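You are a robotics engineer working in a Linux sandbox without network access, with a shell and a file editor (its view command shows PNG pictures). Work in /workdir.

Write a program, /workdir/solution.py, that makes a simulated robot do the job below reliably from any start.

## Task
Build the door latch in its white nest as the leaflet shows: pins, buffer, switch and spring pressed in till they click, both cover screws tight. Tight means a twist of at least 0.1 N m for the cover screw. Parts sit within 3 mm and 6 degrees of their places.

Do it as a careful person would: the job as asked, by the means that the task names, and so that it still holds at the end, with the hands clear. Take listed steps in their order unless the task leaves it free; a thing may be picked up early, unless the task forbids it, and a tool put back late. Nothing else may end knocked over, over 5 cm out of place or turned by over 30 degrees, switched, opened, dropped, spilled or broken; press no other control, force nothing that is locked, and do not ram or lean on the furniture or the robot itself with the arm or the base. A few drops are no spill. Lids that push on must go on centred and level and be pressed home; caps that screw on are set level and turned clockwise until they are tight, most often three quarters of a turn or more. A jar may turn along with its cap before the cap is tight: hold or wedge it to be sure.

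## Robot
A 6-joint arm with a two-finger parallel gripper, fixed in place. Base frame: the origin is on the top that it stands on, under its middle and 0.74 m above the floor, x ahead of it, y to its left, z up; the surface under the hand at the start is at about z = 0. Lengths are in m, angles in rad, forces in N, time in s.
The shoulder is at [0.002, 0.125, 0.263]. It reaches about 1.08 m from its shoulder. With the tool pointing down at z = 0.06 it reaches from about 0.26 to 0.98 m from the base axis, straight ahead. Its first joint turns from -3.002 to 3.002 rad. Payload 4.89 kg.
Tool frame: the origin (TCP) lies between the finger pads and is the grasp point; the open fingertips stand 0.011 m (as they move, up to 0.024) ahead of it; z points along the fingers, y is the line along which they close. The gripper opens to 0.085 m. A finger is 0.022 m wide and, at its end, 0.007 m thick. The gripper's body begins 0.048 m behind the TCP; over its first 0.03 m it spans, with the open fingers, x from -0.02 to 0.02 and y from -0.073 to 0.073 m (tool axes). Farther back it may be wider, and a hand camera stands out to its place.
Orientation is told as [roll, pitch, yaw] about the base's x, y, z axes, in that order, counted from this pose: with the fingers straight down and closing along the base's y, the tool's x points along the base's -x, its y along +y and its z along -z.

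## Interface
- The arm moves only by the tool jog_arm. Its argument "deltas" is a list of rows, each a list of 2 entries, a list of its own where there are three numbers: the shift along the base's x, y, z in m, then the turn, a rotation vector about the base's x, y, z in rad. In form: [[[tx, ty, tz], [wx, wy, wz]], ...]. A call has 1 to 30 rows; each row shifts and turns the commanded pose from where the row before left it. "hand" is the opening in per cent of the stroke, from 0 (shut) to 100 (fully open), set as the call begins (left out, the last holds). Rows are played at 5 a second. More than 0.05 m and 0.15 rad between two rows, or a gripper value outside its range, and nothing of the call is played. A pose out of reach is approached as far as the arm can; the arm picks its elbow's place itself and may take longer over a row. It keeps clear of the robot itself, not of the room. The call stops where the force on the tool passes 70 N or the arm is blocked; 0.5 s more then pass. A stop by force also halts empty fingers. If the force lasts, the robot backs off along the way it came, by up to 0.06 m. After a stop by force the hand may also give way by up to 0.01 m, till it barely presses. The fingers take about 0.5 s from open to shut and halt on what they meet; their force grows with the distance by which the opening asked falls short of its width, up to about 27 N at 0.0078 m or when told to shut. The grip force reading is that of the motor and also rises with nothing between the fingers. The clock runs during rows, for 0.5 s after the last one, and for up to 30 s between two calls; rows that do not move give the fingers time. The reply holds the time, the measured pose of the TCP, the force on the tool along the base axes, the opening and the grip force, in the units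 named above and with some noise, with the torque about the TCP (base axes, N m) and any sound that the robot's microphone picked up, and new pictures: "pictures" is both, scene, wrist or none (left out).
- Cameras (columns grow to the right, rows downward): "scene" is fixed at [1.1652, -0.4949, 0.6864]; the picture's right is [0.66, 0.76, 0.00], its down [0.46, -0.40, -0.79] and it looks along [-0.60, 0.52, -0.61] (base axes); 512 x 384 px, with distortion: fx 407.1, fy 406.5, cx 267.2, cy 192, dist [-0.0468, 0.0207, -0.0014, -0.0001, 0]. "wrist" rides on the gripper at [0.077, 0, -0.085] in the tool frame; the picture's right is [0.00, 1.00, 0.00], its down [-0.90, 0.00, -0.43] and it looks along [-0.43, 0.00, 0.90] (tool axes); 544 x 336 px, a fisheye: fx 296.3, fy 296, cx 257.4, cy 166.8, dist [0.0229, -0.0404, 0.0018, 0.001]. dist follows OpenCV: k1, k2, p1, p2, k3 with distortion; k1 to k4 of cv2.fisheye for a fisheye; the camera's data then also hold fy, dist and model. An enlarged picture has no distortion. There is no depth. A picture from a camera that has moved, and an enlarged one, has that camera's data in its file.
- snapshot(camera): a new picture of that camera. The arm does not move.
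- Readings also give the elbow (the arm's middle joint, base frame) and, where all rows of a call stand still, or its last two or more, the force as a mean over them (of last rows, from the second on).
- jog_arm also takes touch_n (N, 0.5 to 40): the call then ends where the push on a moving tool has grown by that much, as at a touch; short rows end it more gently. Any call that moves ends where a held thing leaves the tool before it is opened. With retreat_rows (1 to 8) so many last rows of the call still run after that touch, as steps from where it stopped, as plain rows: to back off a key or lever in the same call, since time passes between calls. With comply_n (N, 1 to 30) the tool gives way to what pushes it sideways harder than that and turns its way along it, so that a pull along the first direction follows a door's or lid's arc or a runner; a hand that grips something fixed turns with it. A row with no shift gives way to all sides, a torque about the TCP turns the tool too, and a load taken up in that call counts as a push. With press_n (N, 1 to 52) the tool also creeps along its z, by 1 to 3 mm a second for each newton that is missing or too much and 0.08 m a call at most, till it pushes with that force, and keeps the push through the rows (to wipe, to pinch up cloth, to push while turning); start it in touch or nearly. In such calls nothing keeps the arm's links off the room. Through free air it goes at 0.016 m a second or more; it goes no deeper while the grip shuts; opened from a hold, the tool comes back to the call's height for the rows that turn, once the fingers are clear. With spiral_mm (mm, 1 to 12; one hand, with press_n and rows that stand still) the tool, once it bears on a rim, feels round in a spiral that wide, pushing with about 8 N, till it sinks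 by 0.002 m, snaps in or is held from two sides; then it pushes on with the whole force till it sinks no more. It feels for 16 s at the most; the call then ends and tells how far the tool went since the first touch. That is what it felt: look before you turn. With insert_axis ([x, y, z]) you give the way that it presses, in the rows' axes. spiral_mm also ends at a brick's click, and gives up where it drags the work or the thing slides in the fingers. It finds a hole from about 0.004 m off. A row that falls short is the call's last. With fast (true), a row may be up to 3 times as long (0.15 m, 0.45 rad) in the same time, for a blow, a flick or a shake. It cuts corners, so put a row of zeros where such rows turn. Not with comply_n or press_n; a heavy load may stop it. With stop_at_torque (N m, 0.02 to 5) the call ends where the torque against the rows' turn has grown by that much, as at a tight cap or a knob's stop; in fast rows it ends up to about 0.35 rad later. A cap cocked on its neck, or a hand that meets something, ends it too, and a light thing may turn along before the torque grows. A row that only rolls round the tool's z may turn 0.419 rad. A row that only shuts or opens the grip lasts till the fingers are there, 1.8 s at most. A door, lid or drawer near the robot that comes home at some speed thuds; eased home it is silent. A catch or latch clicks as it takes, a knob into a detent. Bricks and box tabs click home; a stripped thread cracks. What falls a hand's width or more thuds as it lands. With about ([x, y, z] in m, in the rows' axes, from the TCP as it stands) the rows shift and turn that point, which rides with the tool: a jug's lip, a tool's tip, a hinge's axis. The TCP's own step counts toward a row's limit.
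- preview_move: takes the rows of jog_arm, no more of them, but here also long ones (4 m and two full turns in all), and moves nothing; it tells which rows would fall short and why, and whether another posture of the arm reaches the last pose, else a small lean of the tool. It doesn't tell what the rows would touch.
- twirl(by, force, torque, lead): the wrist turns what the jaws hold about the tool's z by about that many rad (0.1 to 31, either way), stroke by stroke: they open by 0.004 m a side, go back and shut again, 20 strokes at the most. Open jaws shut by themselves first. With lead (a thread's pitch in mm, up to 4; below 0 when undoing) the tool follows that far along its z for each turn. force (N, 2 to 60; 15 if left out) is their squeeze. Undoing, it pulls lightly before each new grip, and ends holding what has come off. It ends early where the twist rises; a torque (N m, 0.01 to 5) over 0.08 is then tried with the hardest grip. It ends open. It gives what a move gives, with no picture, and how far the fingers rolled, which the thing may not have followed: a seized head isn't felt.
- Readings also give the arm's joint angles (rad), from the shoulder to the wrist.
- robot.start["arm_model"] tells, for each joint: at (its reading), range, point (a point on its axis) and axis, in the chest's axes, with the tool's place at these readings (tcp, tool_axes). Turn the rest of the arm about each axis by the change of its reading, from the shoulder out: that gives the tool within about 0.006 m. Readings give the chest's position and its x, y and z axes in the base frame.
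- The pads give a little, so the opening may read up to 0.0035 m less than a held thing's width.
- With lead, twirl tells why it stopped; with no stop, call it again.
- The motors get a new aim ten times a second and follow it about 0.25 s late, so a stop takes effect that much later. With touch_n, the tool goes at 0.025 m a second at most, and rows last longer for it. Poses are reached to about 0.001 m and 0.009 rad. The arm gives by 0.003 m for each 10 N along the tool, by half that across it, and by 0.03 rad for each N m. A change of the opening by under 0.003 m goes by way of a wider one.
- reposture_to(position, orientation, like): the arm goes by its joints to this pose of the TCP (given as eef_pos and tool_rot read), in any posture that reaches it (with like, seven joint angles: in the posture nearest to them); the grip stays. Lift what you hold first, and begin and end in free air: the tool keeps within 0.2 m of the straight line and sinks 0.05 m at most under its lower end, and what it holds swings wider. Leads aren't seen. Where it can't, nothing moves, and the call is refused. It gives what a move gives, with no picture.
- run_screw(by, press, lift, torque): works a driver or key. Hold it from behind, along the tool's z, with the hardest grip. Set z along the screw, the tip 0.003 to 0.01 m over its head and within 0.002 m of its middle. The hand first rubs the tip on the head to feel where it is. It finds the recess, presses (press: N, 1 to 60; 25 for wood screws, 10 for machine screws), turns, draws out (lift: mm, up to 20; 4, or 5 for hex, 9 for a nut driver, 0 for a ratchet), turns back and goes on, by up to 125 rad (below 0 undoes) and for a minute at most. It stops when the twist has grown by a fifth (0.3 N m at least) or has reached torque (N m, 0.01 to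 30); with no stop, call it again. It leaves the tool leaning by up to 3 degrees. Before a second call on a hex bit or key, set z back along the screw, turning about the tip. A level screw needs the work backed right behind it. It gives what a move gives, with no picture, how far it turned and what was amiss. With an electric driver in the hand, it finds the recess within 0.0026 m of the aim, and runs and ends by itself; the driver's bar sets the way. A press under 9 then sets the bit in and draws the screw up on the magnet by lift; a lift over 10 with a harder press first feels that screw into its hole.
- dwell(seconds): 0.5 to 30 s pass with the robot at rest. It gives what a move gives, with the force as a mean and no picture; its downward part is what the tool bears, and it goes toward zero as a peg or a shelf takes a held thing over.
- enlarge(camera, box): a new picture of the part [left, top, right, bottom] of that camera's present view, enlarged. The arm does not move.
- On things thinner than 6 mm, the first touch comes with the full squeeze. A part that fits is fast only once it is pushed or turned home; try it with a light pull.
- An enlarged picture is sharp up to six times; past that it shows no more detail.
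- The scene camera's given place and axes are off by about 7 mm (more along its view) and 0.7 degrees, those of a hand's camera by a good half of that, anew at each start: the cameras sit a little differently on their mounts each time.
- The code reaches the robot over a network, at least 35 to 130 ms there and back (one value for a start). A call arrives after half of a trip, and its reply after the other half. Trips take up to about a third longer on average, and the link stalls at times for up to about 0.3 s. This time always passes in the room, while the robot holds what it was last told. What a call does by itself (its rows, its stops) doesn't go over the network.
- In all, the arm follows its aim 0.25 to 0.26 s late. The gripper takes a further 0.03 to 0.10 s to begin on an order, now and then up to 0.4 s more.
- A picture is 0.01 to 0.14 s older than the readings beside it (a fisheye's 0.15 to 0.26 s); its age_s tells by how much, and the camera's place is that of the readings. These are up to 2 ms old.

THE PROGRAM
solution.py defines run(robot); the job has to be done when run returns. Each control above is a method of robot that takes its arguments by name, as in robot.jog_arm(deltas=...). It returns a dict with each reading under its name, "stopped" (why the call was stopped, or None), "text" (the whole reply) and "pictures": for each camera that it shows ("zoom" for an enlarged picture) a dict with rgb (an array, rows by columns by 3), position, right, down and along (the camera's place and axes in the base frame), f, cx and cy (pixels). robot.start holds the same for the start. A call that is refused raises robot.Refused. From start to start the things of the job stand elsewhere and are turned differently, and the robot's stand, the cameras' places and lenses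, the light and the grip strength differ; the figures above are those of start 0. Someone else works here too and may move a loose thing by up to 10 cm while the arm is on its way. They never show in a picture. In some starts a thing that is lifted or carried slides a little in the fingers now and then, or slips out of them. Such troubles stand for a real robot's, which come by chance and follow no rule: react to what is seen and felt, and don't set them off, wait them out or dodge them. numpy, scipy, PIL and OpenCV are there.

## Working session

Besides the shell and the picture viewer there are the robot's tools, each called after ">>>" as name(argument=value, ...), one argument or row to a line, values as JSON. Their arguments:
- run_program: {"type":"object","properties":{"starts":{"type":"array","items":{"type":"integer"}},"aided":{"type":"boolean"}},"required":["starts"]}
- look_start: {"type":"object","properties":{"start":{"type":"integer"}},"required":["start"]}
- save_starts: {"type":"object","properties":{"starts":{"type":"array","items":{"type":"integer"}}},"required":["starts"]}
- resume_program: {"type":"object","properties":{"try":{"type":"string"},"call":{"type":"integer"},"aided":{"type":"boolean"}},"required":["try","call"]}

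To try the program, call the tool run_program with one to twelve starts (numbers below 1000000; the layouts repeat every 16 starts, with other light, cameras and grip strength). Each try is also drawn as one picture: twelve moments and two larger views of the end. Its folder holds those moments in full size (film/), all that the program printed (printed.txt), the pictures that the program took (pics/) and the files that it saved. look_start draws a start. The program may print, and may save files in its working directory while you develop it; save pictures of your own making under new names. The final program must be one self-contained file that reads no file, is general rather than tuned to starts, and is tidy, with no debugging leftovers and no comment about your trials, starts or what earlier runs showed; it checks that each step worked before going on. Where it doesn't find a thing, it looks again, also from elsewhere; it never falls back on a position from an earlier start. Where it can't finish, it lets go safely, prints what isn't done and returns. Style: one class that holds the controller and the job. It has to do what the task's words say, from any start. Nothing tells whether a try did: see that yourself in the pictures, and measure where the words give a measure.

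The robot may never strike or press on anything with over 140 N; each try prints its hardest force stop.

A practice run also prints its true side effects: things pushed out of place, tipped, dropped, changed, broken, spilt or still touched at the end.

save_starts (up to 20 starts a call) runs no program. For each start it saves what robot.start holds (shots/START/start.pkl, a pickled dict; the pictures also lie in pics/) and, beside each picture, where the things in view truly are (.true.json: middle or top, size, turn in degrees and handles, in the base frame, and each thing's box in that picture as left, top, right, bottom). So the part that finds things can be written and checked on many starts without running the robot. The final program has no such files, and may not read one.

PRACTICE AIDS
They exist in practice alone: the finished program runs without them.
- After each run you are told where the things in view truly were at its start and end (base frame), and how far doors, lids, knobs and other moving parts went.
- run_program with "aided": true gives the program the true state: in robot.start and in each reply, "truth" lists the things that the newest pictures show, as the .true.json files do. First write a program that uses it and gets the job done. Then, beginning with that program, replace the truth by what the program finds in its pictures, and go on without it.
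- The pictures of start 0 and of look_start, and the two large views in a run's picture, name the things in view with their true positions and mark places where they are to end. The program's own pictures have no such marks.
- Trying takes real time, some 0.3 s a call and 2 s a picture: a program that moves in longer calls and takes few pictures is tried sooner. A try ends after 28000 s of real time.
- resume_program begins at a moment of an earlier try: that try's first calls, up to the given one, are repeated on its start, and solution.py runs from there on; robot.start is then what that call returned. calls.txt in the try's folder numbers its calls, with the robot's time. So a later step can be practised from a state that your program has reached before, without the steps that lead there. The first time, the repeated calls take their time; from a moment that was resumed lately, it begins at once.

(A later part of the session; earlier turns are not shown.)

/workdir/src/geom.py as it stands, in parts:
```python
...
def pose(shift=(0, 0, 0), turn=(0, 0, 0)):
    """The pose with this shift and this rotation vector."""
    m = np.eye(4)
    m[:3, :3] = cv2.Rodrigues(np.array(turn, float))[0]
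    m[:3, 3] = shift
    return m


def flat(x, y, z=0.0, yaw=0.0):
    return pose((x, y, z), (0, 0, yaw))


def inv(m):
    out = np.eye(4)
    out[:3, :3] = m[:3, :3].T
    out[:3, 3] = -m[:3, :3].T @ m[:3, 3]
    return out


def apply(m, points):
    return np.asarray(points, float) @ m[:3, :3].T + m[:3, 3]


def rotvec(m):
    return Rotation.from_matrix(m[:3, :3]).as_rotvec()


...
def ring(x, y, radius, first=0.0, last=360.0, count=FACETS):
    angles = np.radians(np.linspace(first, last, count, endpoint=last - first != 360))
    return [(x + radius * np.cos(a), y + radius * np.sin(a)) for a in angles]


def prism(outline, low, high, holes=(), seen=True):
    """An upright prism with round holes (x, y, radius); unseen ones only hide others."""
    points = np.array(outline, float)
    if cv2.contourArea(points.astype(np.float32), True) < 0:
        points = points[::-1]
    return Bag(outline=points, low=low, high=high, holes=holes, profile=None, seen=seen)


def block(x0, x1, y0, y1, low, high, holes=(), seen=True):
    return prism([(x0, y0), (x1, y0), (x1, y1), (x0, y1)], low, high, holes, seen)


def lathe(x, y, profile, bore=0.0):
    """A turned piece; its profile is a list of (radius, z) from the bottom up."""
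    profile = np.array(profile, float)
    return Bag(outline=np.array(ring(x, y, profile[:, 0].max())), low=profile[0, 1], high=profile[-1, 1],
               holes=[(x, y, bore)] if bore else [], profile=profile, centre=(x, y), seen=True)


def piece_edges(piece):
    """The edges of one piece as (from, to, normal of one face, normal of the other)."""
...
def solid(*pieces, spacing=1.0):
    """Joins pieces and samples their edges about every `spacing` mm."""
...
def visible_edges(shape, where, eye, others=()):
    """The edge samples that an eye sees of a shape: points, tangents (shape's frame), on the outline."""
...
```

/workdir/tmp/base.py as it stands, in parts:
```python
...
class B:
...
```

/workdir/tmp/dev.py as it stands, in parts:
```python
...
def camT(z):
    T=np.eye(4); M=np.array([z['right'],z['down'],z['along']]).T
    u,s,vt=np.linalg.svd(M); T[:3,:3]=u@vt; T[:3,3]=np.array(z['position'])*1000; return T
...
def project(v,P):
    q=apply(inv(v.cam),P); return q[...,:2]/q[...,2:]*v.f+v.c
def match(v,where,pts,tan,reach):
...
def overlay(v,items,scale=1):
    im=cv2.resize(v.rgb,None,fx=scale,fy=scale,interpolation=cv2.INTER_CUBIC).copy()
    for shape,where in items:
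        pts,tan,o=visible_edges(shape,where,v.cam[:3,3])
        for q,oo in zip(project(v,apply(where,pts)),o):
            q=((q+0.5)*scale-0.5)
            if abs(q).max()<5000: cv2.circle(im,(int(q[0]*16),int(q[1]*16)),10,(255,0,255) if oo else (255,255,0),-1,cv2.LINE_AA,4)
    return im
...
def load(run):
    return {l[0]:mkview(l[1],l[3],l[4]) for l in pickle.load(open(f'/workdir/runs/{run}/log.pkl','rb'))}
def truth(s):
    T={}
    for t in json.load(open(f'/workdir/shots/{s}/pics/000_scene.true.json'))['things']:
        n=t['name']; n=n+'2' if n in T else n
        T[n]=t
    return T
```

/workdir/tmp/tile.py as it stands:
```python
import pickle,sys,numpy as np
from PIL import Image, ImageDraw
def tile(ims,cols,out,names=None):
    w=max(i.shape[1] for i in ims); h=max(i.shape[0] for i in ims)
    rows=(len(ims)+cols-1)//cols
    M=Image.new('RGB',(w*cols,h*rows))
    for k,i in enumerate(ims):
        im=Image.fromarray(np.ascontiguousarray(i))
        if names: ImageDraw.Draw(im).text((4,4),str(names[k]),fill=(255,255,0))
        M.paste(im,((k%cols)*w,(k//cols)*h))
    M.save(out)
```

View /workdir/tmp/a.png

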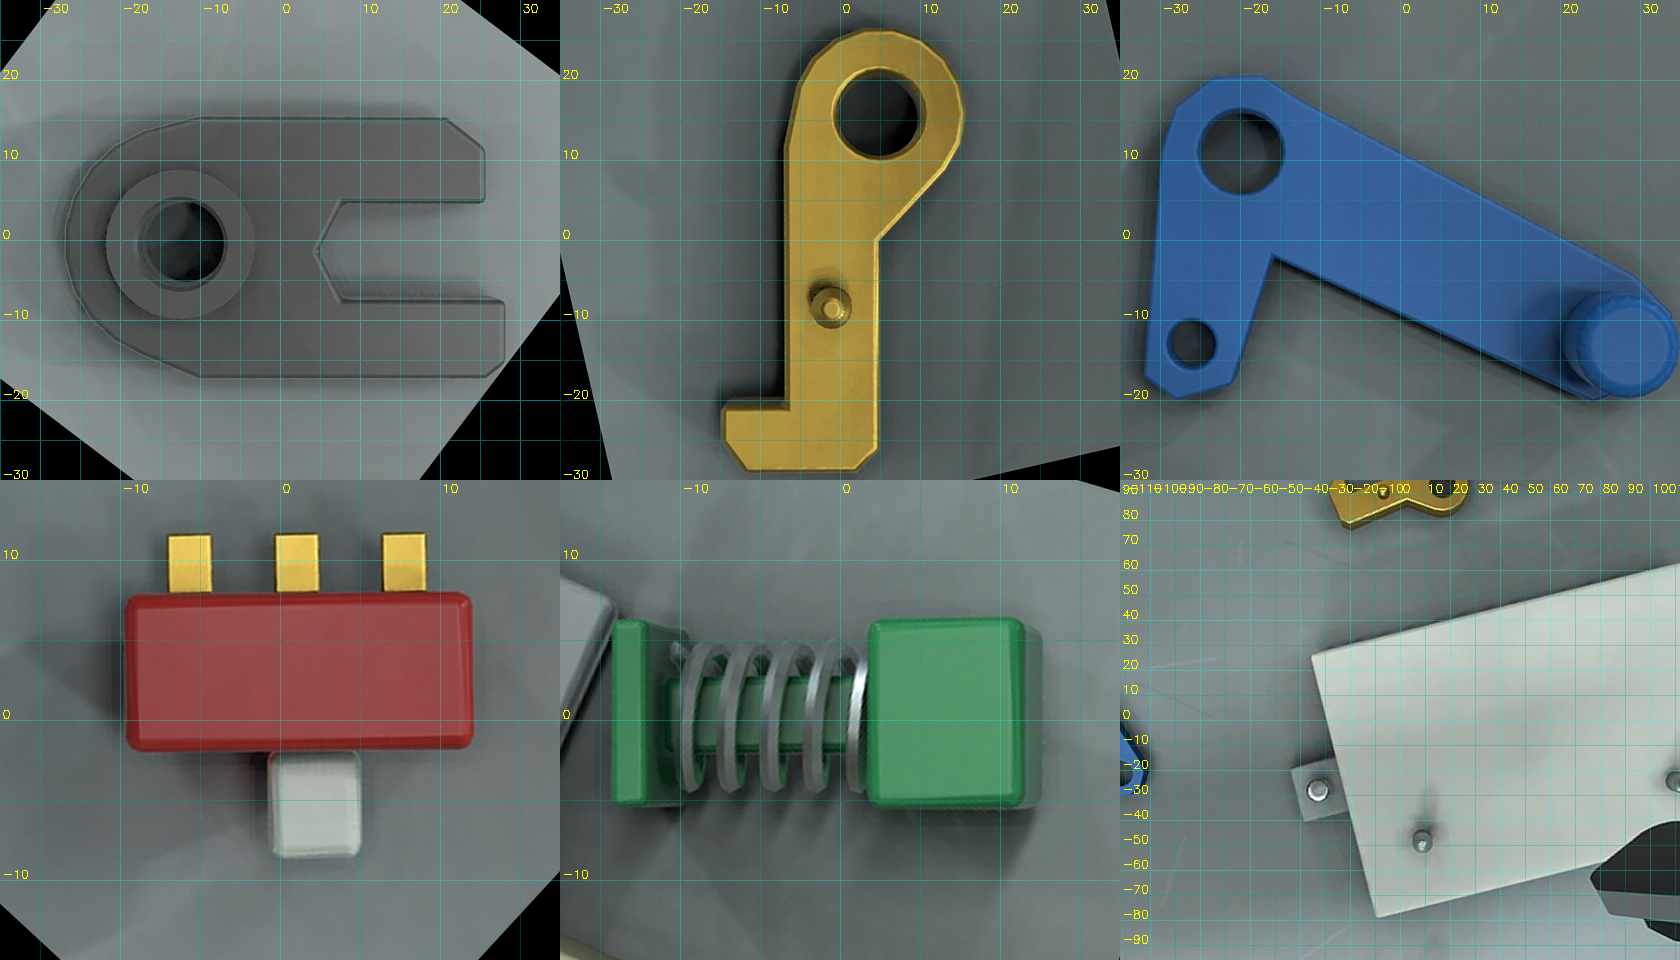

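```bash
cd /workdir/tmp; cat > shapes0.py <<'E'
from dev import *
# parametric models: P(name, value) registers a free parameter
class Par:
    def __init__(s): s.v={}; 
    def __call__(s,n,v): return s.v.setdefault(n,float(v))
    def poly(s,n,pts): return [(s(f'{n}{i}x',x),s(f'{n}{i}y',y)) for i,(x,y) in enumerate(pts)]
def frame(P):
    t=P('t',3)
    o=[(-65,-36),(-59,-42),(-14,-42),(-7,-31),(-7,-4),(0,0),(7,-4),(7,-36),(12,-42),(59,-42),(65,-36),(65,36),(59,42),(-59,42),(-65,36)]
    H=[(P(n+'x',x),P(n+'y',y),P(rn,r)) for n,x,y,rn,r in [('dl',-52,-28,'rd',4.2),('dr',52,-30,'rd',4.2),('pl',-26,-8,'rp',4),('pr',28,10,'rp',4),('sw',-28,23,'rs',3.1),('bu',0,17,'rs',3.1),('sp',50,-14,'rs',3.1)]]
    return [prism(o,0,t,H)]+[lathe(P(n+'x',x),P(n+'y',28),[(P('rpost',6.5),t),(P('rpost',6.5),P('hpost',23))],P('bore',3.2)) for n,x in (('postl',-52),('postr',52))]+\
      [block(P('w0',-35),P('w1',35),P('wy',39),42,t,P('wh',20))]+[lathe(P(n+'x',x),P(n+'y',y),[(P('rst',4),t),(P('rst',4),P('hs0',4.3)),(P('rst2',3),P('hs',5))]) for n,x,y in (('s1',-13,-20),('s2',22,-25))]
def cover(P):
    t=P('t',3)
    o=P.poly('o',[(-61,33),(-58,36),(58,36),(61,33),(61,19),(40,-1),(20,-1),(12,3),(-8,3),(-17,-18),(-36,-18),(-61,19)])
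    return [prism(o,0,t,[(-52,28,P('r1',3.6)),(52,28,P('r1',3.6)),(P('ax',28),P('ay',10),P('r2',4)),(P('bx',-26),P('by',-8),P('r2',4))]),block(P('x0',-20),P('x1',12),P('y0',14),P('y1',19),t,P('h',17))]
def claw(P):
    t=P('t',10)
    o=P.poly('o',[(2,16),(33,16),(38,12),(38,6),(20,6),(17,0),(20,-6),(40,-6),(40,-14),(38,-16),(2,-16)])+ring(0,0,P('R',14.8),250,110,11)
    return [prism(o,0,t,[(0,0,P('r',5.4))]),lathe(0,0,[(P('hub',9),t),(P('hub',9),P('h',16))],P('r',5.4))]
def pawl(P):
    t=P('t',10)
    o=P.poly('o',[(-11.5,-4.4),(-11.3,-37),(-19.4,-37),(-19.4,-40.6),(-16.5,-44.4),(-2.8,-44.4),(0,-41.6),(0,-15.6)])+ring(0,0,P('R',10.7),-36,160,14)
    return [prism(o,0,t,[(0,0,P('r',5.4))]),lathe(P('sx',-6),P('sy',-24),[(P('sr',2.5),t),(P('sr',2.5),P('sh0',14.5)),(P('sr2',1.3),P('sh',16))])]
def lever(P):
    t=P('t',5.5)
    o=P.poly('o',[(-3.8,9.4),(2.8,9.5),(49.3,-15),(54,-21),(52,-28),(44.3,-31),(4,-12.9),(-1.1,-28.8),(-7.9,-30.9),(-12,-27.6),(-9.8,0.2),(-7.9,5.9)])
    return [prism(o,0,t,[(0,0,P('r',5.4)),(P('sx',-6),P('sy',-24),P('sr',3.1))]),lathe(P('kx',45.5),P('ky',-23),[(P('kr',6),t),(P('kr',6),P('kh0',19)),(P('kr2',5),P('kh',20))])]
def pin(P):
    return [lathe(0,0,[(P('r0',3),0),(P('r1',3.7),P('z0',0.8)),(P('r1',3.7),P('z1',3)),(P('r2',7),P('z1',3)),(P('r2',7),P('z2',5)),(P('r3',5),P('z2',5)),(P('r3',5),P('z3',20)),(P('r4',3.5),P('z4',21.5)),(P('r4',3.5),P('z5',26)),(P('r5',2),P('z6',29))])]
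def buffer(P):
    return [lathe(0,0,[(P('r0',2.2),0),(P('r1',2.8),P('z0',0.8)),(P('r1',2.8),P('z1',3)),(P('r2',7.5),P('z1',3)),(P('r2',7.5),P('z2',16)),(P('r3',6),P('z3',18))])]
def switch(P):
    z=P('z1',3)
    return [lathe(0,0,[(2.2,0),(2.8,0.8),(2.8,z)]),block(-P('a',11),P('a',11),-P('b',5),P('b',5),z,P('h',17)),block(P('bx0',-2),P('bx1',4),P('by',-12),-P('b',5),P('bz0',7),P('bz1',14))]+[block(x*P('tp',7)-P('tw',1.5),x*P('tp',7)+P('tw',1.5),P('b',5),P('ty',9),P('tz',9),P('tz',9)+0.8) for x in (-1,0,1)]
def spring(P):
    z=P('z1',3)
    return [lathe(P('sx',0),0,[(2.2,0),(2.8,0.8),(2.8,z)]),block(-P('a',5),P('a',5),-P('b',6),P('b',6),z,P('h',16)),block(P('p0',-22),P('p1',-20),-P('pb',6),P('pb',6),P('pz0',5),P('pz1',16)),block(P('p1',-20),-P('a',5),-4,4,6.5,14.5,seen=False)]
def nest(P):
    h=P('h',20)
    return [block(P('x0',-80),P('x1',80),P('y0',-54),P('y1',54),0,h)]+[lathe(x,y,[(P('r',3.8),h),(P('r',3.8),P('z1',27)),(P('r2',2),P('z2',30))]) for x,y in ((-52,-28),(52,-30))]+[block(P('t0',-102),P('x0',-80),P('ty0',-12),P('ty1',12),0,P('th',4)),block(P('x1',80),P('t1',102),P('ty0',-12),P('ty1',12),0,P('th',4))]
MODELS={'latch frame':frame,'latch cover':cover,'latch claw':claw,'latch pawl':pawl,'release lever':lever,'pivot pin2':pin,'rubber buffer':buffer,'micro switch':switch,'pawl spring':spring,'nest':nest}
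E
cat > fit0.py <<'E'
from shapes0 import *
import time
V=load('007_start7'); T=truth(7); x=pickle.load(open('c0.pkl','rb'))
X=pose(x[:3],x[3:6]/200)
SRC=sys.argv[1] if len(sys.argv)>1 else 'cam'
NOM=np.eye(4); a=np.arctan2(0.4305,0.9026); NOM[:3,:3]=np.array([[0,1,0],[-np.cos(a),0,-np.sin(a)],[-np.sin(a),0,np.cos(a)]]).T; NOM[:3,3]=[77,0,-85]
if SRC=='eef':
    for v in V.values(): v.given=v.tool@NOM
O={}
for n,fn in MODELS.items():
    P=Par(); s=solid(*fn(P),spacing=0.7)
    if n=='nest': W=flat(550,140,0,np.radians(-14))@flat(50,-8,0,np.radians(14))
    else:
        t=T[n]; mid=s.middle.copy()
        if n=='micro switch': mid[1]=-3.5
        W=flat(t['centre'][0]*1000,t['centre'][1]*1000,0,np.radians(t['yaw']))@flat(-mid[0],-mid[1])
        if n=='pawl spring': W=W@pose((0,0,0),(0,-np.radians(11),0))@flat(2,0)
    O[n]=Bag(P=P,fn=fn,W=W,s=s,views=[v for k,v in V.items() if k.split('_')[0]==n],free=[0,1,2,3,4,5] if n=='pawl spring' else ([0,1] if n in('pivot pin2','rubber buffer') else [0,1,5]))
def upd(W,d,free):
    f=np.zeros(6); f[free]=d; return W@pose(f[:3],f[3:]/50)
def step(X,reach,names,freeX):
    rows=[];J=[];r=[];w=[]; off=6; idx={}
    for n in names: idx[n]=off; off+=len(O[n].free)
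    stats={}
    for n in names:
        o=O[n]; stats[n]=[]
        for v in o.views:
            v.cam=v.given@X; pts,tan,ol=visible_edges(o.s,o.W,v.cam[:3,3])
            mm=v.f/np.linalg.norm(v.cam[:3,3]-o.W[:3,3])
            q,nn,ww=match(v,o.W,pts,tan,max(3,reach*mm))
            def f(X_,W_): v.cam=v.given@X_; return np.sum((project(v,apply(W_,pts))-q)*nn,1)/mm
            r0=f(X,o.W); j=np.zeros((len(r0),off))
            for k in range(6):
                d=np.zeros(6); d[k]=0.01; j[:,k]=(f(X@pose(d[:3],d[3:]/200),o.W)-r0)/0.01*freeX
            for k in range(len(o.free)):
                d=np.zeros(len(o.free)); d[k]=0.01; j[:,idx[n]+k]=(f(X,upd(o.W,d,o.free))-r0)/0.01
            v.cam=v.given@X
            ww=ww/(1+(r0/(reach/3))**2)**2
            J.append(j);r.append(r0);w.append(ww/np.sqrt(len(r0)))
            stats[n].append(np.median(abs(r0)))
    J=np.vstack(J);r=np.concatenate(r);w=np.concatenate(w)
    d=-np.linalg.solve((J*w[:,None]).T@J+1e-3*np.eye(off),(J*w[:,None]).T@r)
    for n in names: O[n].W=upd(O[n].W,d[idx[n]:idx[n]+len(O[n].free)],O[n].free)
    return X@pose(d[:3],d[3:6]/200),stats
if __name__=='__main__':
    names=list(O)
    for reach in (6,6,6,4,4): X,st=step(X,reach,['nest'],0)
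    for reach in (3,3,2,2): X,st=step(X,reach,names,0)
    for reach in (2,2,1.5,1.5,1,1,1): X,st=step(X,reach,names,1)
    print(X[:3,3],rotvec(X)*57.3)
    for n in names: print(n,np.array(st[n]),O[n].W[:3,3],rotvec(O[n].W)*57.3)
    pickle.dump((X,{n:O[n].W for n in O}),open(f'c1{SRC}.pkl','wb'))
    ims=[overlay(O[n].views[k],[(O[n].s,O[n].W)]) for n,k in [('nest',0),('nest',1),('latch frame',5),('pivot pin2',6),('pawl spring',1),('release lever',2)]]
    tile(ims,3,'a.png')
E
python3 fit0.py eef; time python3 fit0.py cam
```

```text
[-0.901  4.255  0.619] [-0.221 -0.165 -0.161]
latch frame [0.196 0.194 0.272 0.209 0.284 0.43 ] [341.1    17.054   0.   ] [ 0.     0.    59.626]
latch cover [0.306 0.323 0.264 0.188 0.292 0.217] [715.183 219.794   0.   ] [  0.      0.    -56.706]
latch claw [0.175 0.163 0.242 0.178 0.139 0.384] [322.44  252.223   0.   ] [  -0.      -0.    -107.468]
latch pawl [0.208 0.149 0.177 0.181 0.152 0.093] [591.105 231.151   0.   ] [  0.      0.    -81.391]
release lever [0.189 0.238 0.154 0.164 0.155 0.159] [430.384 147.012   0.   ] [  -0.      -0.    -157.228]
pivot pin2 [0.083 0.133 0.119 0.2   0.17  0.179 0.24 ] [667.586 -29.183   0.   ] [  0.      0.    110.008]
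rubber buffer [0.048 0.139 0.158 0.163 0.144 0.166 0.094] [750.86 -45.83   0.  ] [ 0.     0.    69.005]
micro switch [0.169 0.391 0.333 0.338 0.177 0.339 0.282] [524.112   6.573   0.   ] [  -0.     -0.   -134.71]
pawl spring [0.265 0.195 0.209 0.21  0.205 0.233 0.246] [726.173 107.405  -0.08 ] [ 10.261  -7.366 113.032]
nest [0.546 0.79  0.578 0.571 0.531] [597.073 120.01    0.   ] [0.    0.    0.053]
[-1.436  5.358  0.289] [-0.007 -0.005 -0.235]
latch frame [0.28  0.238 0.252 0.289 0.268 0.487] [340.492  16.679   0.   ] [ 0.     0.    59.755]
latch cover [0.286 0.358 0.193 0.324 0.314 0.15 ] [714.6   219.365   0.   ] [  0.      0.    -56.581]
latch claw [0.145 0.168 0.187 0.174 0.154 0.277] [321.867 251.917   0.   ] [  -0.      -0.    -107.456]
latch pawl [0.214 0.17  0.135 0.191 0.152 0.093] [590.501 230.974   0.   ] [  0.      0.    -80.971]
release lever [0.15  0.284 0.155 0.159 0.195 0.296] [429.652 146.77    0.   ] [  -0.      -0.    -157.102]
pivot pin2 [0.13  0.106 0.095 0.184 0.11  0.177 0.135] [666.827 -29.458   0.   ] [  0.      0.    110.008]
rubber buffer [0.127 0.109 0.109 0.072 0.348 0.218 0.217] [750.089 -46.171   0.   ] [ 0.     0.    69.005]
micro switch [0.117 0.372 0.268 0.216 0.177 0.242 0.342] [523.294   6.15    0.   ] [  -0.      -0.    -134.914]
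pawl spring [0.196 0.199 0.204 0.176 0.14  0.32  0.192] [725.336 107.174   0.393] [ 11.253  -7.679 113.264]
nest [0.458 0.923 0.789 0.609 0.716] [596.228 119.782   0.   ] [0.    0.    0.193]
real	0m5.481s
user	0m6.700s
sys	0m0.159s
```

View /workdir/tmp/a.png

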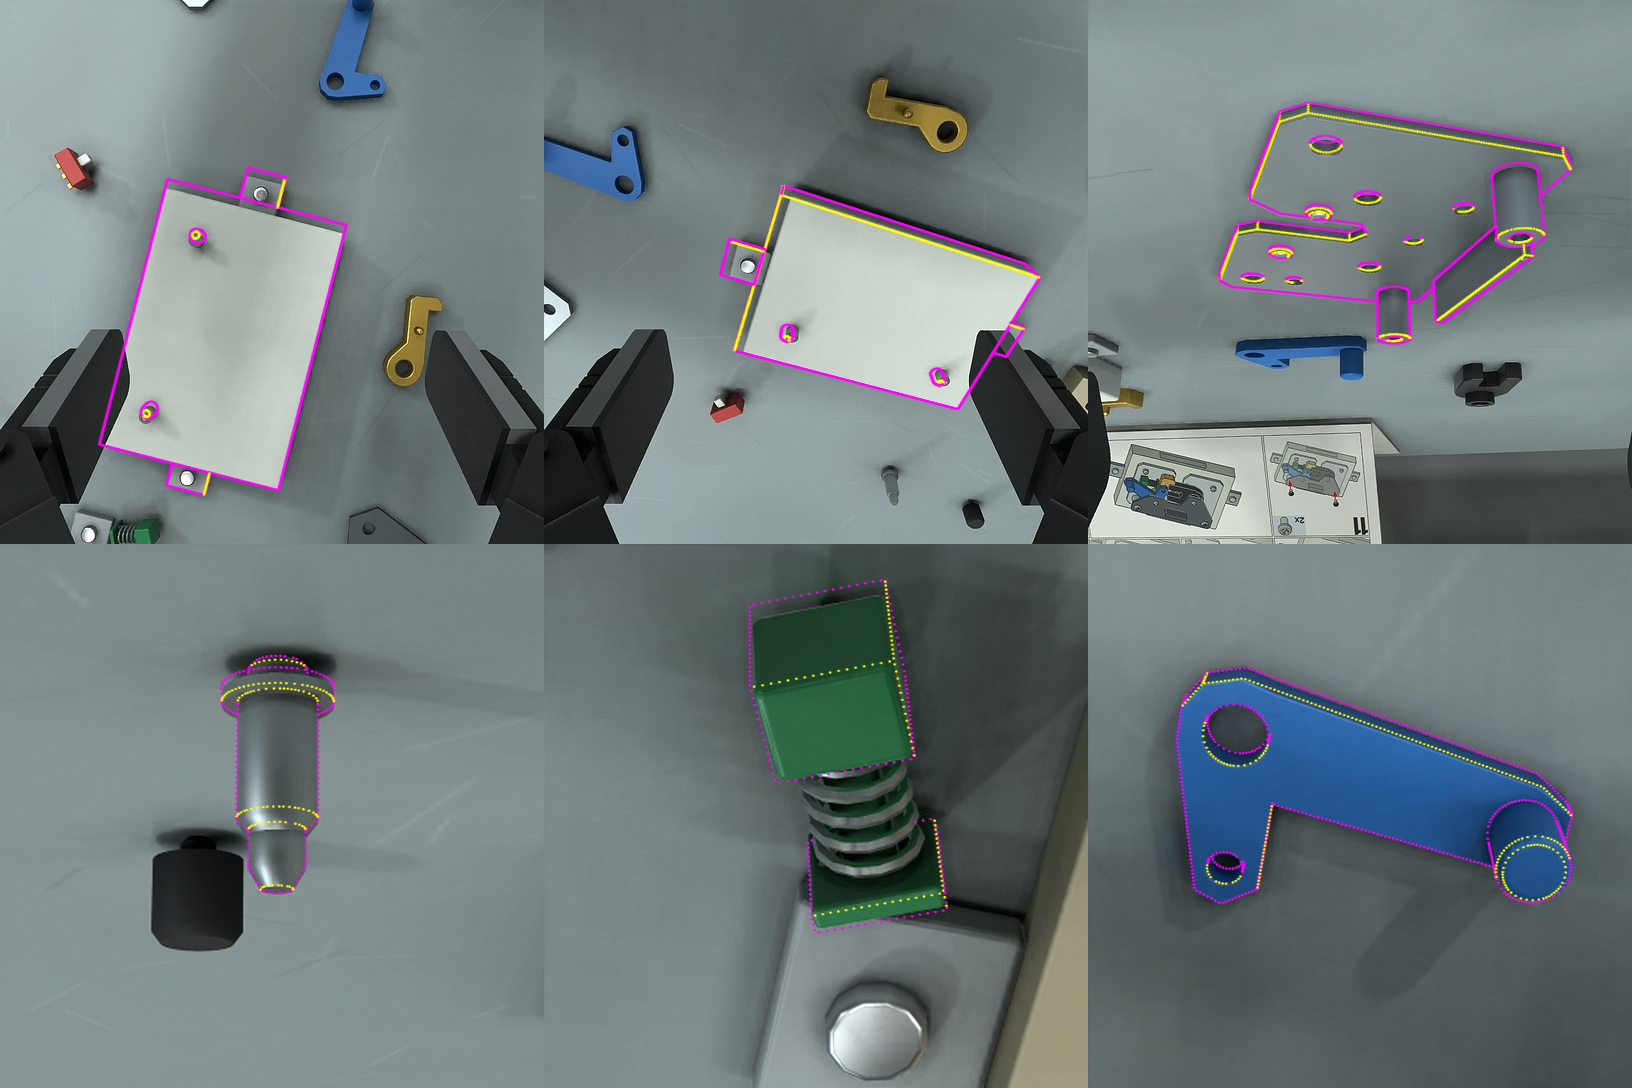

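```bash
cd /workdir/tmp; sed -i "s/P('z1',3)/P('z1',4)/g; s/P('z2',5)/P('z2',6)/g; s/P('x0',-80)/P('x0',-76)/g; s/P('x1',80)/P('x1',76)/g; s/P('t0',-102)/P('t0',-97)/; s/P('t1',102)/P('t1',97)/; s/P('z3',20)/P('z3',20.5)/; s/P('z4',21.5)/P('z4',22)/" shapes0.py; sed -i "0,/t=P('t',3)/s//t=P('t',4)/; s/P('hs0',4.3)/P('hs0',5.3)/; s/P('hs',5)/P('hs',6)/" shapes0.py
cat > fit1.py <<'E'
from shapes0 import *
import geom
def etable(pieces):
    A=[];B=[]
    for p in pieces:
        if not p.seen: continue
        for a,b,_,_ in piece_edges(p): A.append(a);B.append(b)
    return np.array(A),np.array(B)
def refine_shape(o,X,reach,fixed=()):
    s=o.s; A,B=etable(s.pieces)
    # assign each sample to an edge
    D=B-A; L2=np.maximum((D*D).sum(1),1e-9)
    idx=np.zeros(len(s.points),int); fr=np.zeros(len(s.points))
    for i in range(0,len(s.points),300):
        p=s.points[i:i+300,None]; t=np.clip(((p-A)*D).sum(2)/L2,0,1); d=np.linalg.norm(A+t[...,None]*D-p,axis=2)
        k=d.argmin(1); idx[i:i+300]=k; fr[i:i+300]=t[np.arange(len(k)),k]
    names=[k for k in o.P.v if k not in fixed]; dP=[]
    for k in names:
        o.P.v[k]+=0.01; A2,B2=etable(o.fn(o.P)); o.P.v[k]-=0.01
        dP.append(((A2-A)[idx]*(1-fr[:,None])+(B2-B)[idx]*fr[:,None])/0.01)
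    dP=np.array(dP)
    from scipy.spatial import cKDTree
    tree=cKDTree(np.c_[s.points,s.tangents*0.01])
    nf=len(o.free); N=len(names)+nf+2*len(o.views); J=[];r=[];w=[]
    if not hasattr(o,'dv'): o.dv=np.zeros((len(o.views),2))
    for vi,v in enumerate(o.views):
        v.cam=v.given@X@pose((*o.dv[vi],0)); pts,tan,ol=visible_edges(s,o.W,v.cam[:3,3]); ii=tree.query(np.c_[pts,tan*0.01])[1]
        mm=v.f/np.linalg.norm(v.cam[:3,3]-o.W[:3,3]); q,nn,ww=match(v,o.W,pts,tan,max(2.5,reach*mm))
        f=lambda W,p: np.sum((project(v,apply(W,p))-q)*nn,1)/mm
        r0=f(o.W,pts); j=np.zeros((len(r0),N))
        G=np.stack([(f(o.W,pts+0.01*np.eye(3)[k])-r0)/0.01 for k in range(3)],1)
        j[:,:len(names)]=np.einsum('pnk,nk->np',dP[:,ii],G)
        for k in range(nf):
            d=np.zeros(nf); d[k]=0.01; j[:,len(names)+k]=(f(F.upd(o.W,d,o.free),pts)-r0)/0.01
        j[:,len(names)+nf+2*vi:][:,:2]=-nn
        J.append(j);r.append(r0);w.append(ww*np.where(ol,1,0.5)/(1+(r0/max(reach/2.5,1.2/mm))**2)**2)
    J=np.vstack(J);r=np.concatenate(r);w=np.concatenate(w)
    H=(J*w[:,None]).T@J; g=(J*w[:,None]).T@r
    lam=np.r_[np.full(len(names),0.5),np.full(nf,0.01),np.full(2*len(o.views),8)]
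    g[len(names)+nf:]+=8*o.dv.ravel()
    d=-np.linalg.solve(H+np.diag(lam),g)
    for k,dd in zip(names,d): o.P.v[k]+=dd
    o.W=F.upd(o.W,d[len(names):len(names)+nf],o.free); o.dv+=d[len(names)+nf:].reshape(-1,2)
    o.s=solid(*o.fn(o.P),spacing=0.7)
    return np.median(abs(r))
sys.argv=sys.argv[:2]
import fit0 as F
X=F.X; O=F.O; names=list(O)
for reach in (6,6,6,4,4): X,st=F.step(X,reach,['nest'],0)
for reach in (3,3,2,2): X,st=F.step(X,reach,names,0)
for reach in (2,2,1.5,1.5,1,1,1): X,st=F.step(X,reach,names,1)
FIX={'nest':(),'latch cover':(),'pawl spring':()}
for it,reach in enumerate((1.5,1.2,1,0.8,0.8,0.6,0.6,0.6)):
    for n in names: m=refine_shape(O[n],X,reach*(2 if n=='nest' else 1))
    for k in range(2): X,st=F.step(X,1,names,1)
print(X[:3,3],rotvec(X)*57.3)
for n in names:
    print(n,np.array(st[n]),'dv rms',np.sqrt((O[n].dv**2).mean()),O[n].W[:3,3],rotvec(O[n].W)*57.3)
    if F.SRC=='eef': print('    ',' '.join(f'{k}={v:.2f}' for k,v in O[n].P.v.items()))
pickle.dump((X,{n:(O[n].W,O[n].P.v,O[n].dv) for n in O}),open(f'c2{F.SRC}.pkl','wb'))
E
(python3 fit1.py eef > e.txt & python3 fit1.py cam > c.txt; wait); cat e.txt c.txt
```

```text
[-0.964  4.895  0.248] [-0.036 -0.152 -0.039]
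latch frame [0.085 0.294 0.064 0.174 0.072 0.261] dv rms 0.1550916381309866 [341.028  17.05    0.   ] [ 0.     0.    59.504]
     t=3.92 dlx=-51.96 dly=-27.97 rd=4.15 drx=52.02 dry=-29.95 plx=-25.98 ply=-7.96 rp=3.91 prx=28.02 pry=10.06 swx=-27.99 swy=23.04 rs=3.08 bux=0.02 buy=17.05 spx=50.03 spy=-13.95 postlx=-51.98 postly=28.01 rpost=6.51 hpost=23.04 bore=3.26 postrx=52.03 postry=28.04 w0=-33.92 w1=33.94 wy=38.52 wh=20.15 s1x=-13.02 s1y=-19.98 rst=4.08 hs0=4.95 rst2=2.80 hs=5.77 s2x=21.99 s2y=-24.94
latch cover [0.11  0.224 0.224 0.123 0.239 0.21 ] dv rms 0.14824940219982852 [715.109 219.823   0.   ] [  0.      0.    -56.901]
     t=2.67 o0x=-61.08 o0y=33.51 o1x=-57.40 o1y=35.57 o2x=57.81 o2y=36.46 o3x=61.08 o3y=33.05 o4x=61.10 o4y=18.98 o5x=40.29 o5y=-0.86 o6x=19.44 o6y=-0.92 o7x=12.08 o7y=3.06 o8x=-7.87 o8y=2.95 o9x=-16.91 o9y=-18.01 o10x=-36.28 o10y=-17.97 o11x=-61.18 o11y=18.87 r1=3.63 ax=27.97 ay=9.98 r2=4.03 bx=-26.00 by=-7.97 x0=-19.84 x1=11.70 y0=14.36 y1=19.76 h=16.50
latch claw [0.13  0.13  0.167 0.182 0.101 0.319] dv rms 0.1511252475114747 [322.583 252.253   0.   ] [  -0.     -0.   -107.17]
     t=9.83 o0x=1.62 o0y=15.84 o1x=32.89 o1y=16.33 o2x=37.79 o2y=12.32 o3x=37.64 o3y=5.77 o4x=19.83 o4y=5.45 o5x=16.66 o5y=-0.60 o6x=20.03 o6y=-6.93 o7x=40.42 o7y=-6.64 o8x=40.64 o8y=-14.21 o9x=38.48 o9y=-16.21 o10x=2.25 o10y=-16.82 R=14.76 r=5.30 hub=9.00 h=16.17
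latch pawl [0.261 0.148 0.105 0.097 0.089 0.141] dv rms 0.11079949304681429 [591.138 231.16    0.   ] [  0.     0.   -81.33]
     t=9.84 o0x=-11.74 o0y=-3.98 o1x=-11.54 o1y=-36.97 o2x=-19.33 o2y=-36.66 o3x=-19.39 o3y=-41.09 o4x=-16.50 o4y=-44.75 o5x=-2.96 o5y=-44.48 o6x=0.01 o6y=-41.99 o7x=0.13 o7y=-15.71 R=10.80 r=5.52 sx=-5.74 sy=-23.93 sr=2.48 sh0=14.67 sr2=1.16 sh=15.84
release lever [0.117 0.109 0.061 0.079 0.071 0.182] dv rms 0.09312950828714182 [430.414 146.845   0.   ] [  -0.      -0.    -157.153]
     t=5.74 o0x=-3.42 o0y=9.32 o1x=1.59 o1y=9.57 o2x=49.14 o2y=-15.36 o3x=53.89 o3y=-20.29 o4x=51.85 o4y=-28.22 o5x=43.99 o5y=-31.06 o6x=3.90 o6y=-12.85 o7x=-1.14 o7y=-28.91 o8x=-8.15 o8y=-30.82 o9x=-11.95 o9y=-27.83 o10x=-9.92 o10y=-0.04 o11x=-8.14 o11y=5.69 r=5.33 sx=-6.10 sy=-23.99 sr=3.08 kx=45.99 ky=-23.21 kr=5.95 kh0=18.78 kr2=5.63 kh=19.52
pivot pin2 [0.091 0.101 0.045 0.184 0.074 0.084 0.053] dv rms 0.07142830226546466 [667.592 -29.207   0.   ] [  0.      0.    110.008]
     r0=2.82 r1=3.83 z0=1.06 z1=3.70 r2=6.99 z2=5.69 r3=5.00 z3=20.58 r4=3.55 z4=22.46 z5=26.36 r5=2.00 z6=29.22
rubber buffer [0.079 0.039 0.018 0.094 0.064 0.14  0.075] dv rms 0.05912443697304489 [750.884 -45.852   0.   ] [ 0.     0.    69.005]
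     r0=1.86 r1=2.65 z0=0.56 z1=3.75 r2=7.49 z2=15.72 r3=6.00 z3=17.74
micro switch [0.121 0.087 0.081 0.094 0.095 0.229 0.265] dv rms 0.14793086402900887 [524.12    6.622   0.   ] [  -0.      -0.    -135.456]
     z1=3.84 a=10.70 b=4.71 h=16.35 bx0=-1.79 bx1=3.73 by=-11.71 bz0=7.91 bz1=13.42 tp=7.03 tw=1.37 ty=8.87 tz=8.71
pawl spring [0.182 0.163 0.077 0.121 0.106 0.127 0.101] dv rms 0.08836990599507122 [726.274 107.202   0.354] [ 12.089  -8.238 112.838]
     z1=4.35 sx=-0.25 a=4.77 b=5.76 h=15.65 p0=-21.34 p1=-19.25 pb=5.82 pz0=4.78 pz1=16.08
nest [0.221 0.155 0.367 0.169 0.072] dv rms 0.22108888377817024 [600.11  119.601   0.   ] [ 0.     0.    -0.096]
     h=17.73 x0=-77.86 x1=78.15 y0=-54.81 y1=54.98 r=3.96 z1=26.62 r2=1.97 z2=29.54 t0=-99.89 ty0=-11.57 ty1=11.69 th=3.43 t1=95.78
[-1.282  5.73  -0.068] [ 0.077 -0.056 -0.236]
latch frame [0.231 0.193 0.103 0.142 0.077 0.118] dv rms 0.13786006217378277 [340.442  16.699   0.   ] [ 0.     0.    59.714]
latch cover [0.159 0.226 0.257 0.223 0.211 0.279] dv rms 0.14853916375115508 [714.516 219.451   0.   ] [  0.     0.   -56.73]
latch claw [0.071 0.112 0.128 0.125 0.094 0.266] dv rms 0.1126022155407674 [321.933 251.984   0.   ] [  -0.      -0.    -106.994]
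latch pawl [0.137 0.156 0.128 0.104 0.112 0.093] dv rms 0.0981668606779072 [590.514 231.048   0.   ] [  0.      0.    -81.078]
release lever [0.106 0.212 0.134 0.048 0.163 0.093] dv rms 0.11367376845184089 [429.693 146.65    0.   ] [  -0.      -0.    -156.925]
pivot pin2 [0.099 0.038 0.042 0.159 0.107 0.064 0.082] dv rms 0.07618403379247914 [666.877 -29.492   0.   ] [  0.      0.    110.008]
rubber buffer [0.174 0.033 0.072 0.077 0.32  0.081 0.073] dv rms 0.1050002175107391 [750.131 -46.214   0.   ] [ 0.     0.    69.005]
micro switch [0.343 0.08  0.132 0.103 0.157 0.132 0.272] dv rms 0.14663625249518691 [523.397   6.417   0.   ] [  -0.     -0.   -135.35]
pawl spring [0.148 0.115 0.088 0.179 0.248 0.157 0.139] dv rms 0.11094547809904469 [725.58  106.85    0.521] [ 11.952  -8.549 113.004]
nest [0.334 0.182 0.265 0.179 0.271] dv rms 0.281237310373662 [599.481 119.542   0.   ] [0.    0.    0.131]
```

```bash
cd /workdir/tmp; cat > fit2.py <<'E'
from shapes0 import *
from scipy.optimize import least_squares
V=load('007_start7')
NOM=np.eye(4); a=np.arctan2(0.4305,0.9026); NOM[:3,:3]=np.array([[0,1,0],[-np.cos(a),0,-np.sin(a)],[-np.sin(a),0,np.cos(a)]]).T; NOM[:3,3]=[77,0,-85]
X,D=pickle.load(open('c2eef.pkl','rb'))
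obs=[]
for n,(W,pv,dv) in D.items():
    P=Par(); P.v=pv; s=solid(*MODELS[n](P),spacing=0.7)
    for k,d in zip([k for k in V if k.split('_')[0]==n],dv):
        v=V[k]; v.cam=v.tool@NOM@X@pose((*d,0)); c=apply(W,s.middle)
        obs.append((n,v,c,project(v,c),np.linalg.norm(c-v.cam[:3,3])/v.f))
names=list(D)
for n,v,c,uv,sc in obs[:30:2]:
    E=inv(v.tool)@v.given@inv(NOM); Eb=v.given@inv(NOM)
    print(n,Eb[:3,3]-v.tool[:3,3],v.tool[:3,:3]@rotvec(E)*1000)
def blend(v,ap,ar):
    A=v.tool; B=v.given@inv(NOM); M=A@pose(turn=ar*rotvec(inv(A)@B)); M[:3,3]=A[:3,3]*(1-ap)+B[:3,3]*ap; return M@NOM
def res(x,ap,ar):
    out=[]
    for n,v,c,uv,sc in obs:
        v.cam=blend(v,ap,ar)@X@pose(x[:3],x[3:6]/200); i=names.index(n)
        out+=list((project(v,c+x[6+3*i:9+3*i])-uv)*sc)
    return np.r_[out,x[:6]*0.02,x[8::3]*0.3]
for ap,ar in [(0,0),(1,1),(.5,.5),(0,1),(1,0),(0.5,1),(.7,.7),(.3,.3)]:
    r=least_squares(res,np.zeros(6+3*len(names)),args=(ap,ar),max_nfev=4); print(ap,ar,np.sqrt(np.mean(r.fun[:2*len(obs)]**2)),r.x[:6])
E
python3 fit2.py
```

```text
latch frame [-1.165 -0.504 -0.132] [ 0.599  1.033 -0.564]
latch frame [-0.631 -0.663 -0.384] [ 0.085 -0.76   0.219]
latch frame [-0.45  -0.561 -0.469] [ 0.992 -0.709 -1.06 ]
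latch cover [-1.03  -0.565 -0.053] [ 0.084  0.678 -0.333]
latch cover [-0.702 -0.597 -0.103] [-0.562 -0.122  0.016]
latch cover [-0.41  -0.453 -0.228] [ 0.46  -1.162  0.417]
latch claw [-1.185 -0.683 -0.152] [ 0.274 -0.366  1.221]
latch claw [-0.672 -0.497 -0.2  ] [-0.072  0.724 -0.928]
latch claw [-0.191 -0.342 -0.354] [ 1.229 -0.591  0.715]
latch pawl [-1.416 -0.805  0.038] [ 0.554  0.044 -0.505]
latch pawl [-0.346 -0.548 -0.292] [ 0.637  0.276 -0.257]
latch pawl [-0.468 -0.371 -0.727] [ 0.488 -0.488  1.338]
release lever [-1.361 -0.409 -0.244] [ 0.459  0.545 -0.025]
release lever [-0.535 -0.58  -0.12 ] [ 0.519 -0.595  0.246]
release lever [-0.335 -0.609 -0.363] [ 0.342  0.041 -0.741]
0 0 0.11161871410168502 [-0.057  0.282 -6.354  0.138 -0.063  2.238]
1 1 0.12108156022471088 [-0.29   0.828 -2.05   0.27   0.295 -1.661]
0.5 0.5 0.09202945633494619 [-0.18   0.564 -4.411  0.209  0.113  0.483]
0 1 0.09639582694400409 [-0.077  0.395 -5.564  0.216  0.074 -1.598]
1 0 0.13300356247002754 [-0.291  0.772 -4.002  0.217  0.167  2.158]
0.5 1 0.08772268333272283 [-0.166  0.559 -2.648  0.224  0.173 -1.571]
0.7 0.7 0.09846288481426407 [-0.219  0.655 -3.142  0.229  0.182 -0.337]
0.3 0.3 0.09396662942742286 [-0.146  0.491 -6.081  0.195  0.048  1.263]
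```

```bash
cd /workdir/tmp; cat > sc0.py <<'E'
from dev import *
def scene_ortho(z,h,x0,x1,y0,y1,k):
    xs,ys=np.meshgrid(np.arange(x0,x1,k),np.arange(y1,y0,-k)); T=camT(z)
    q=apply(inv(T),np.dstack([xs,ys,np.full_like(xs,h)]).astype(float)); a=q[...,:2]/np.maximum(q[...,2:],1)
    r2=(a**2).sum(-1,keepdims=True); d=z['dist']; a=a*(1+d[0]*r2+d[1]*r2**2)
    uv=(a*[z['f'],z['fy']]+[z['cx'],z['cy']]).astype(np.float32)
    return cv2.remap(z['rgb'],uv[...,0],uv[...,1],cv2.INTER_LINEAR)
ims=[];S=[0,1,2,3,4,5,6,7,8,9,10,12,13,14,15]
for s in S:
    d=pickle.load(open(f'../shots/{s}/start.pkl','rb'))
    im=scene_ortho(d['pictures']['scene'],18,-400,1200,-1100,1100,5).copy()
    cv2.circle(im,((60+400)//5,1100//5),926//5,(255,255,0),1)
    ims.append(im)
tile(ims,5,'a.png',S)
E
python3 sc0.py
```

```text
(no output)
```

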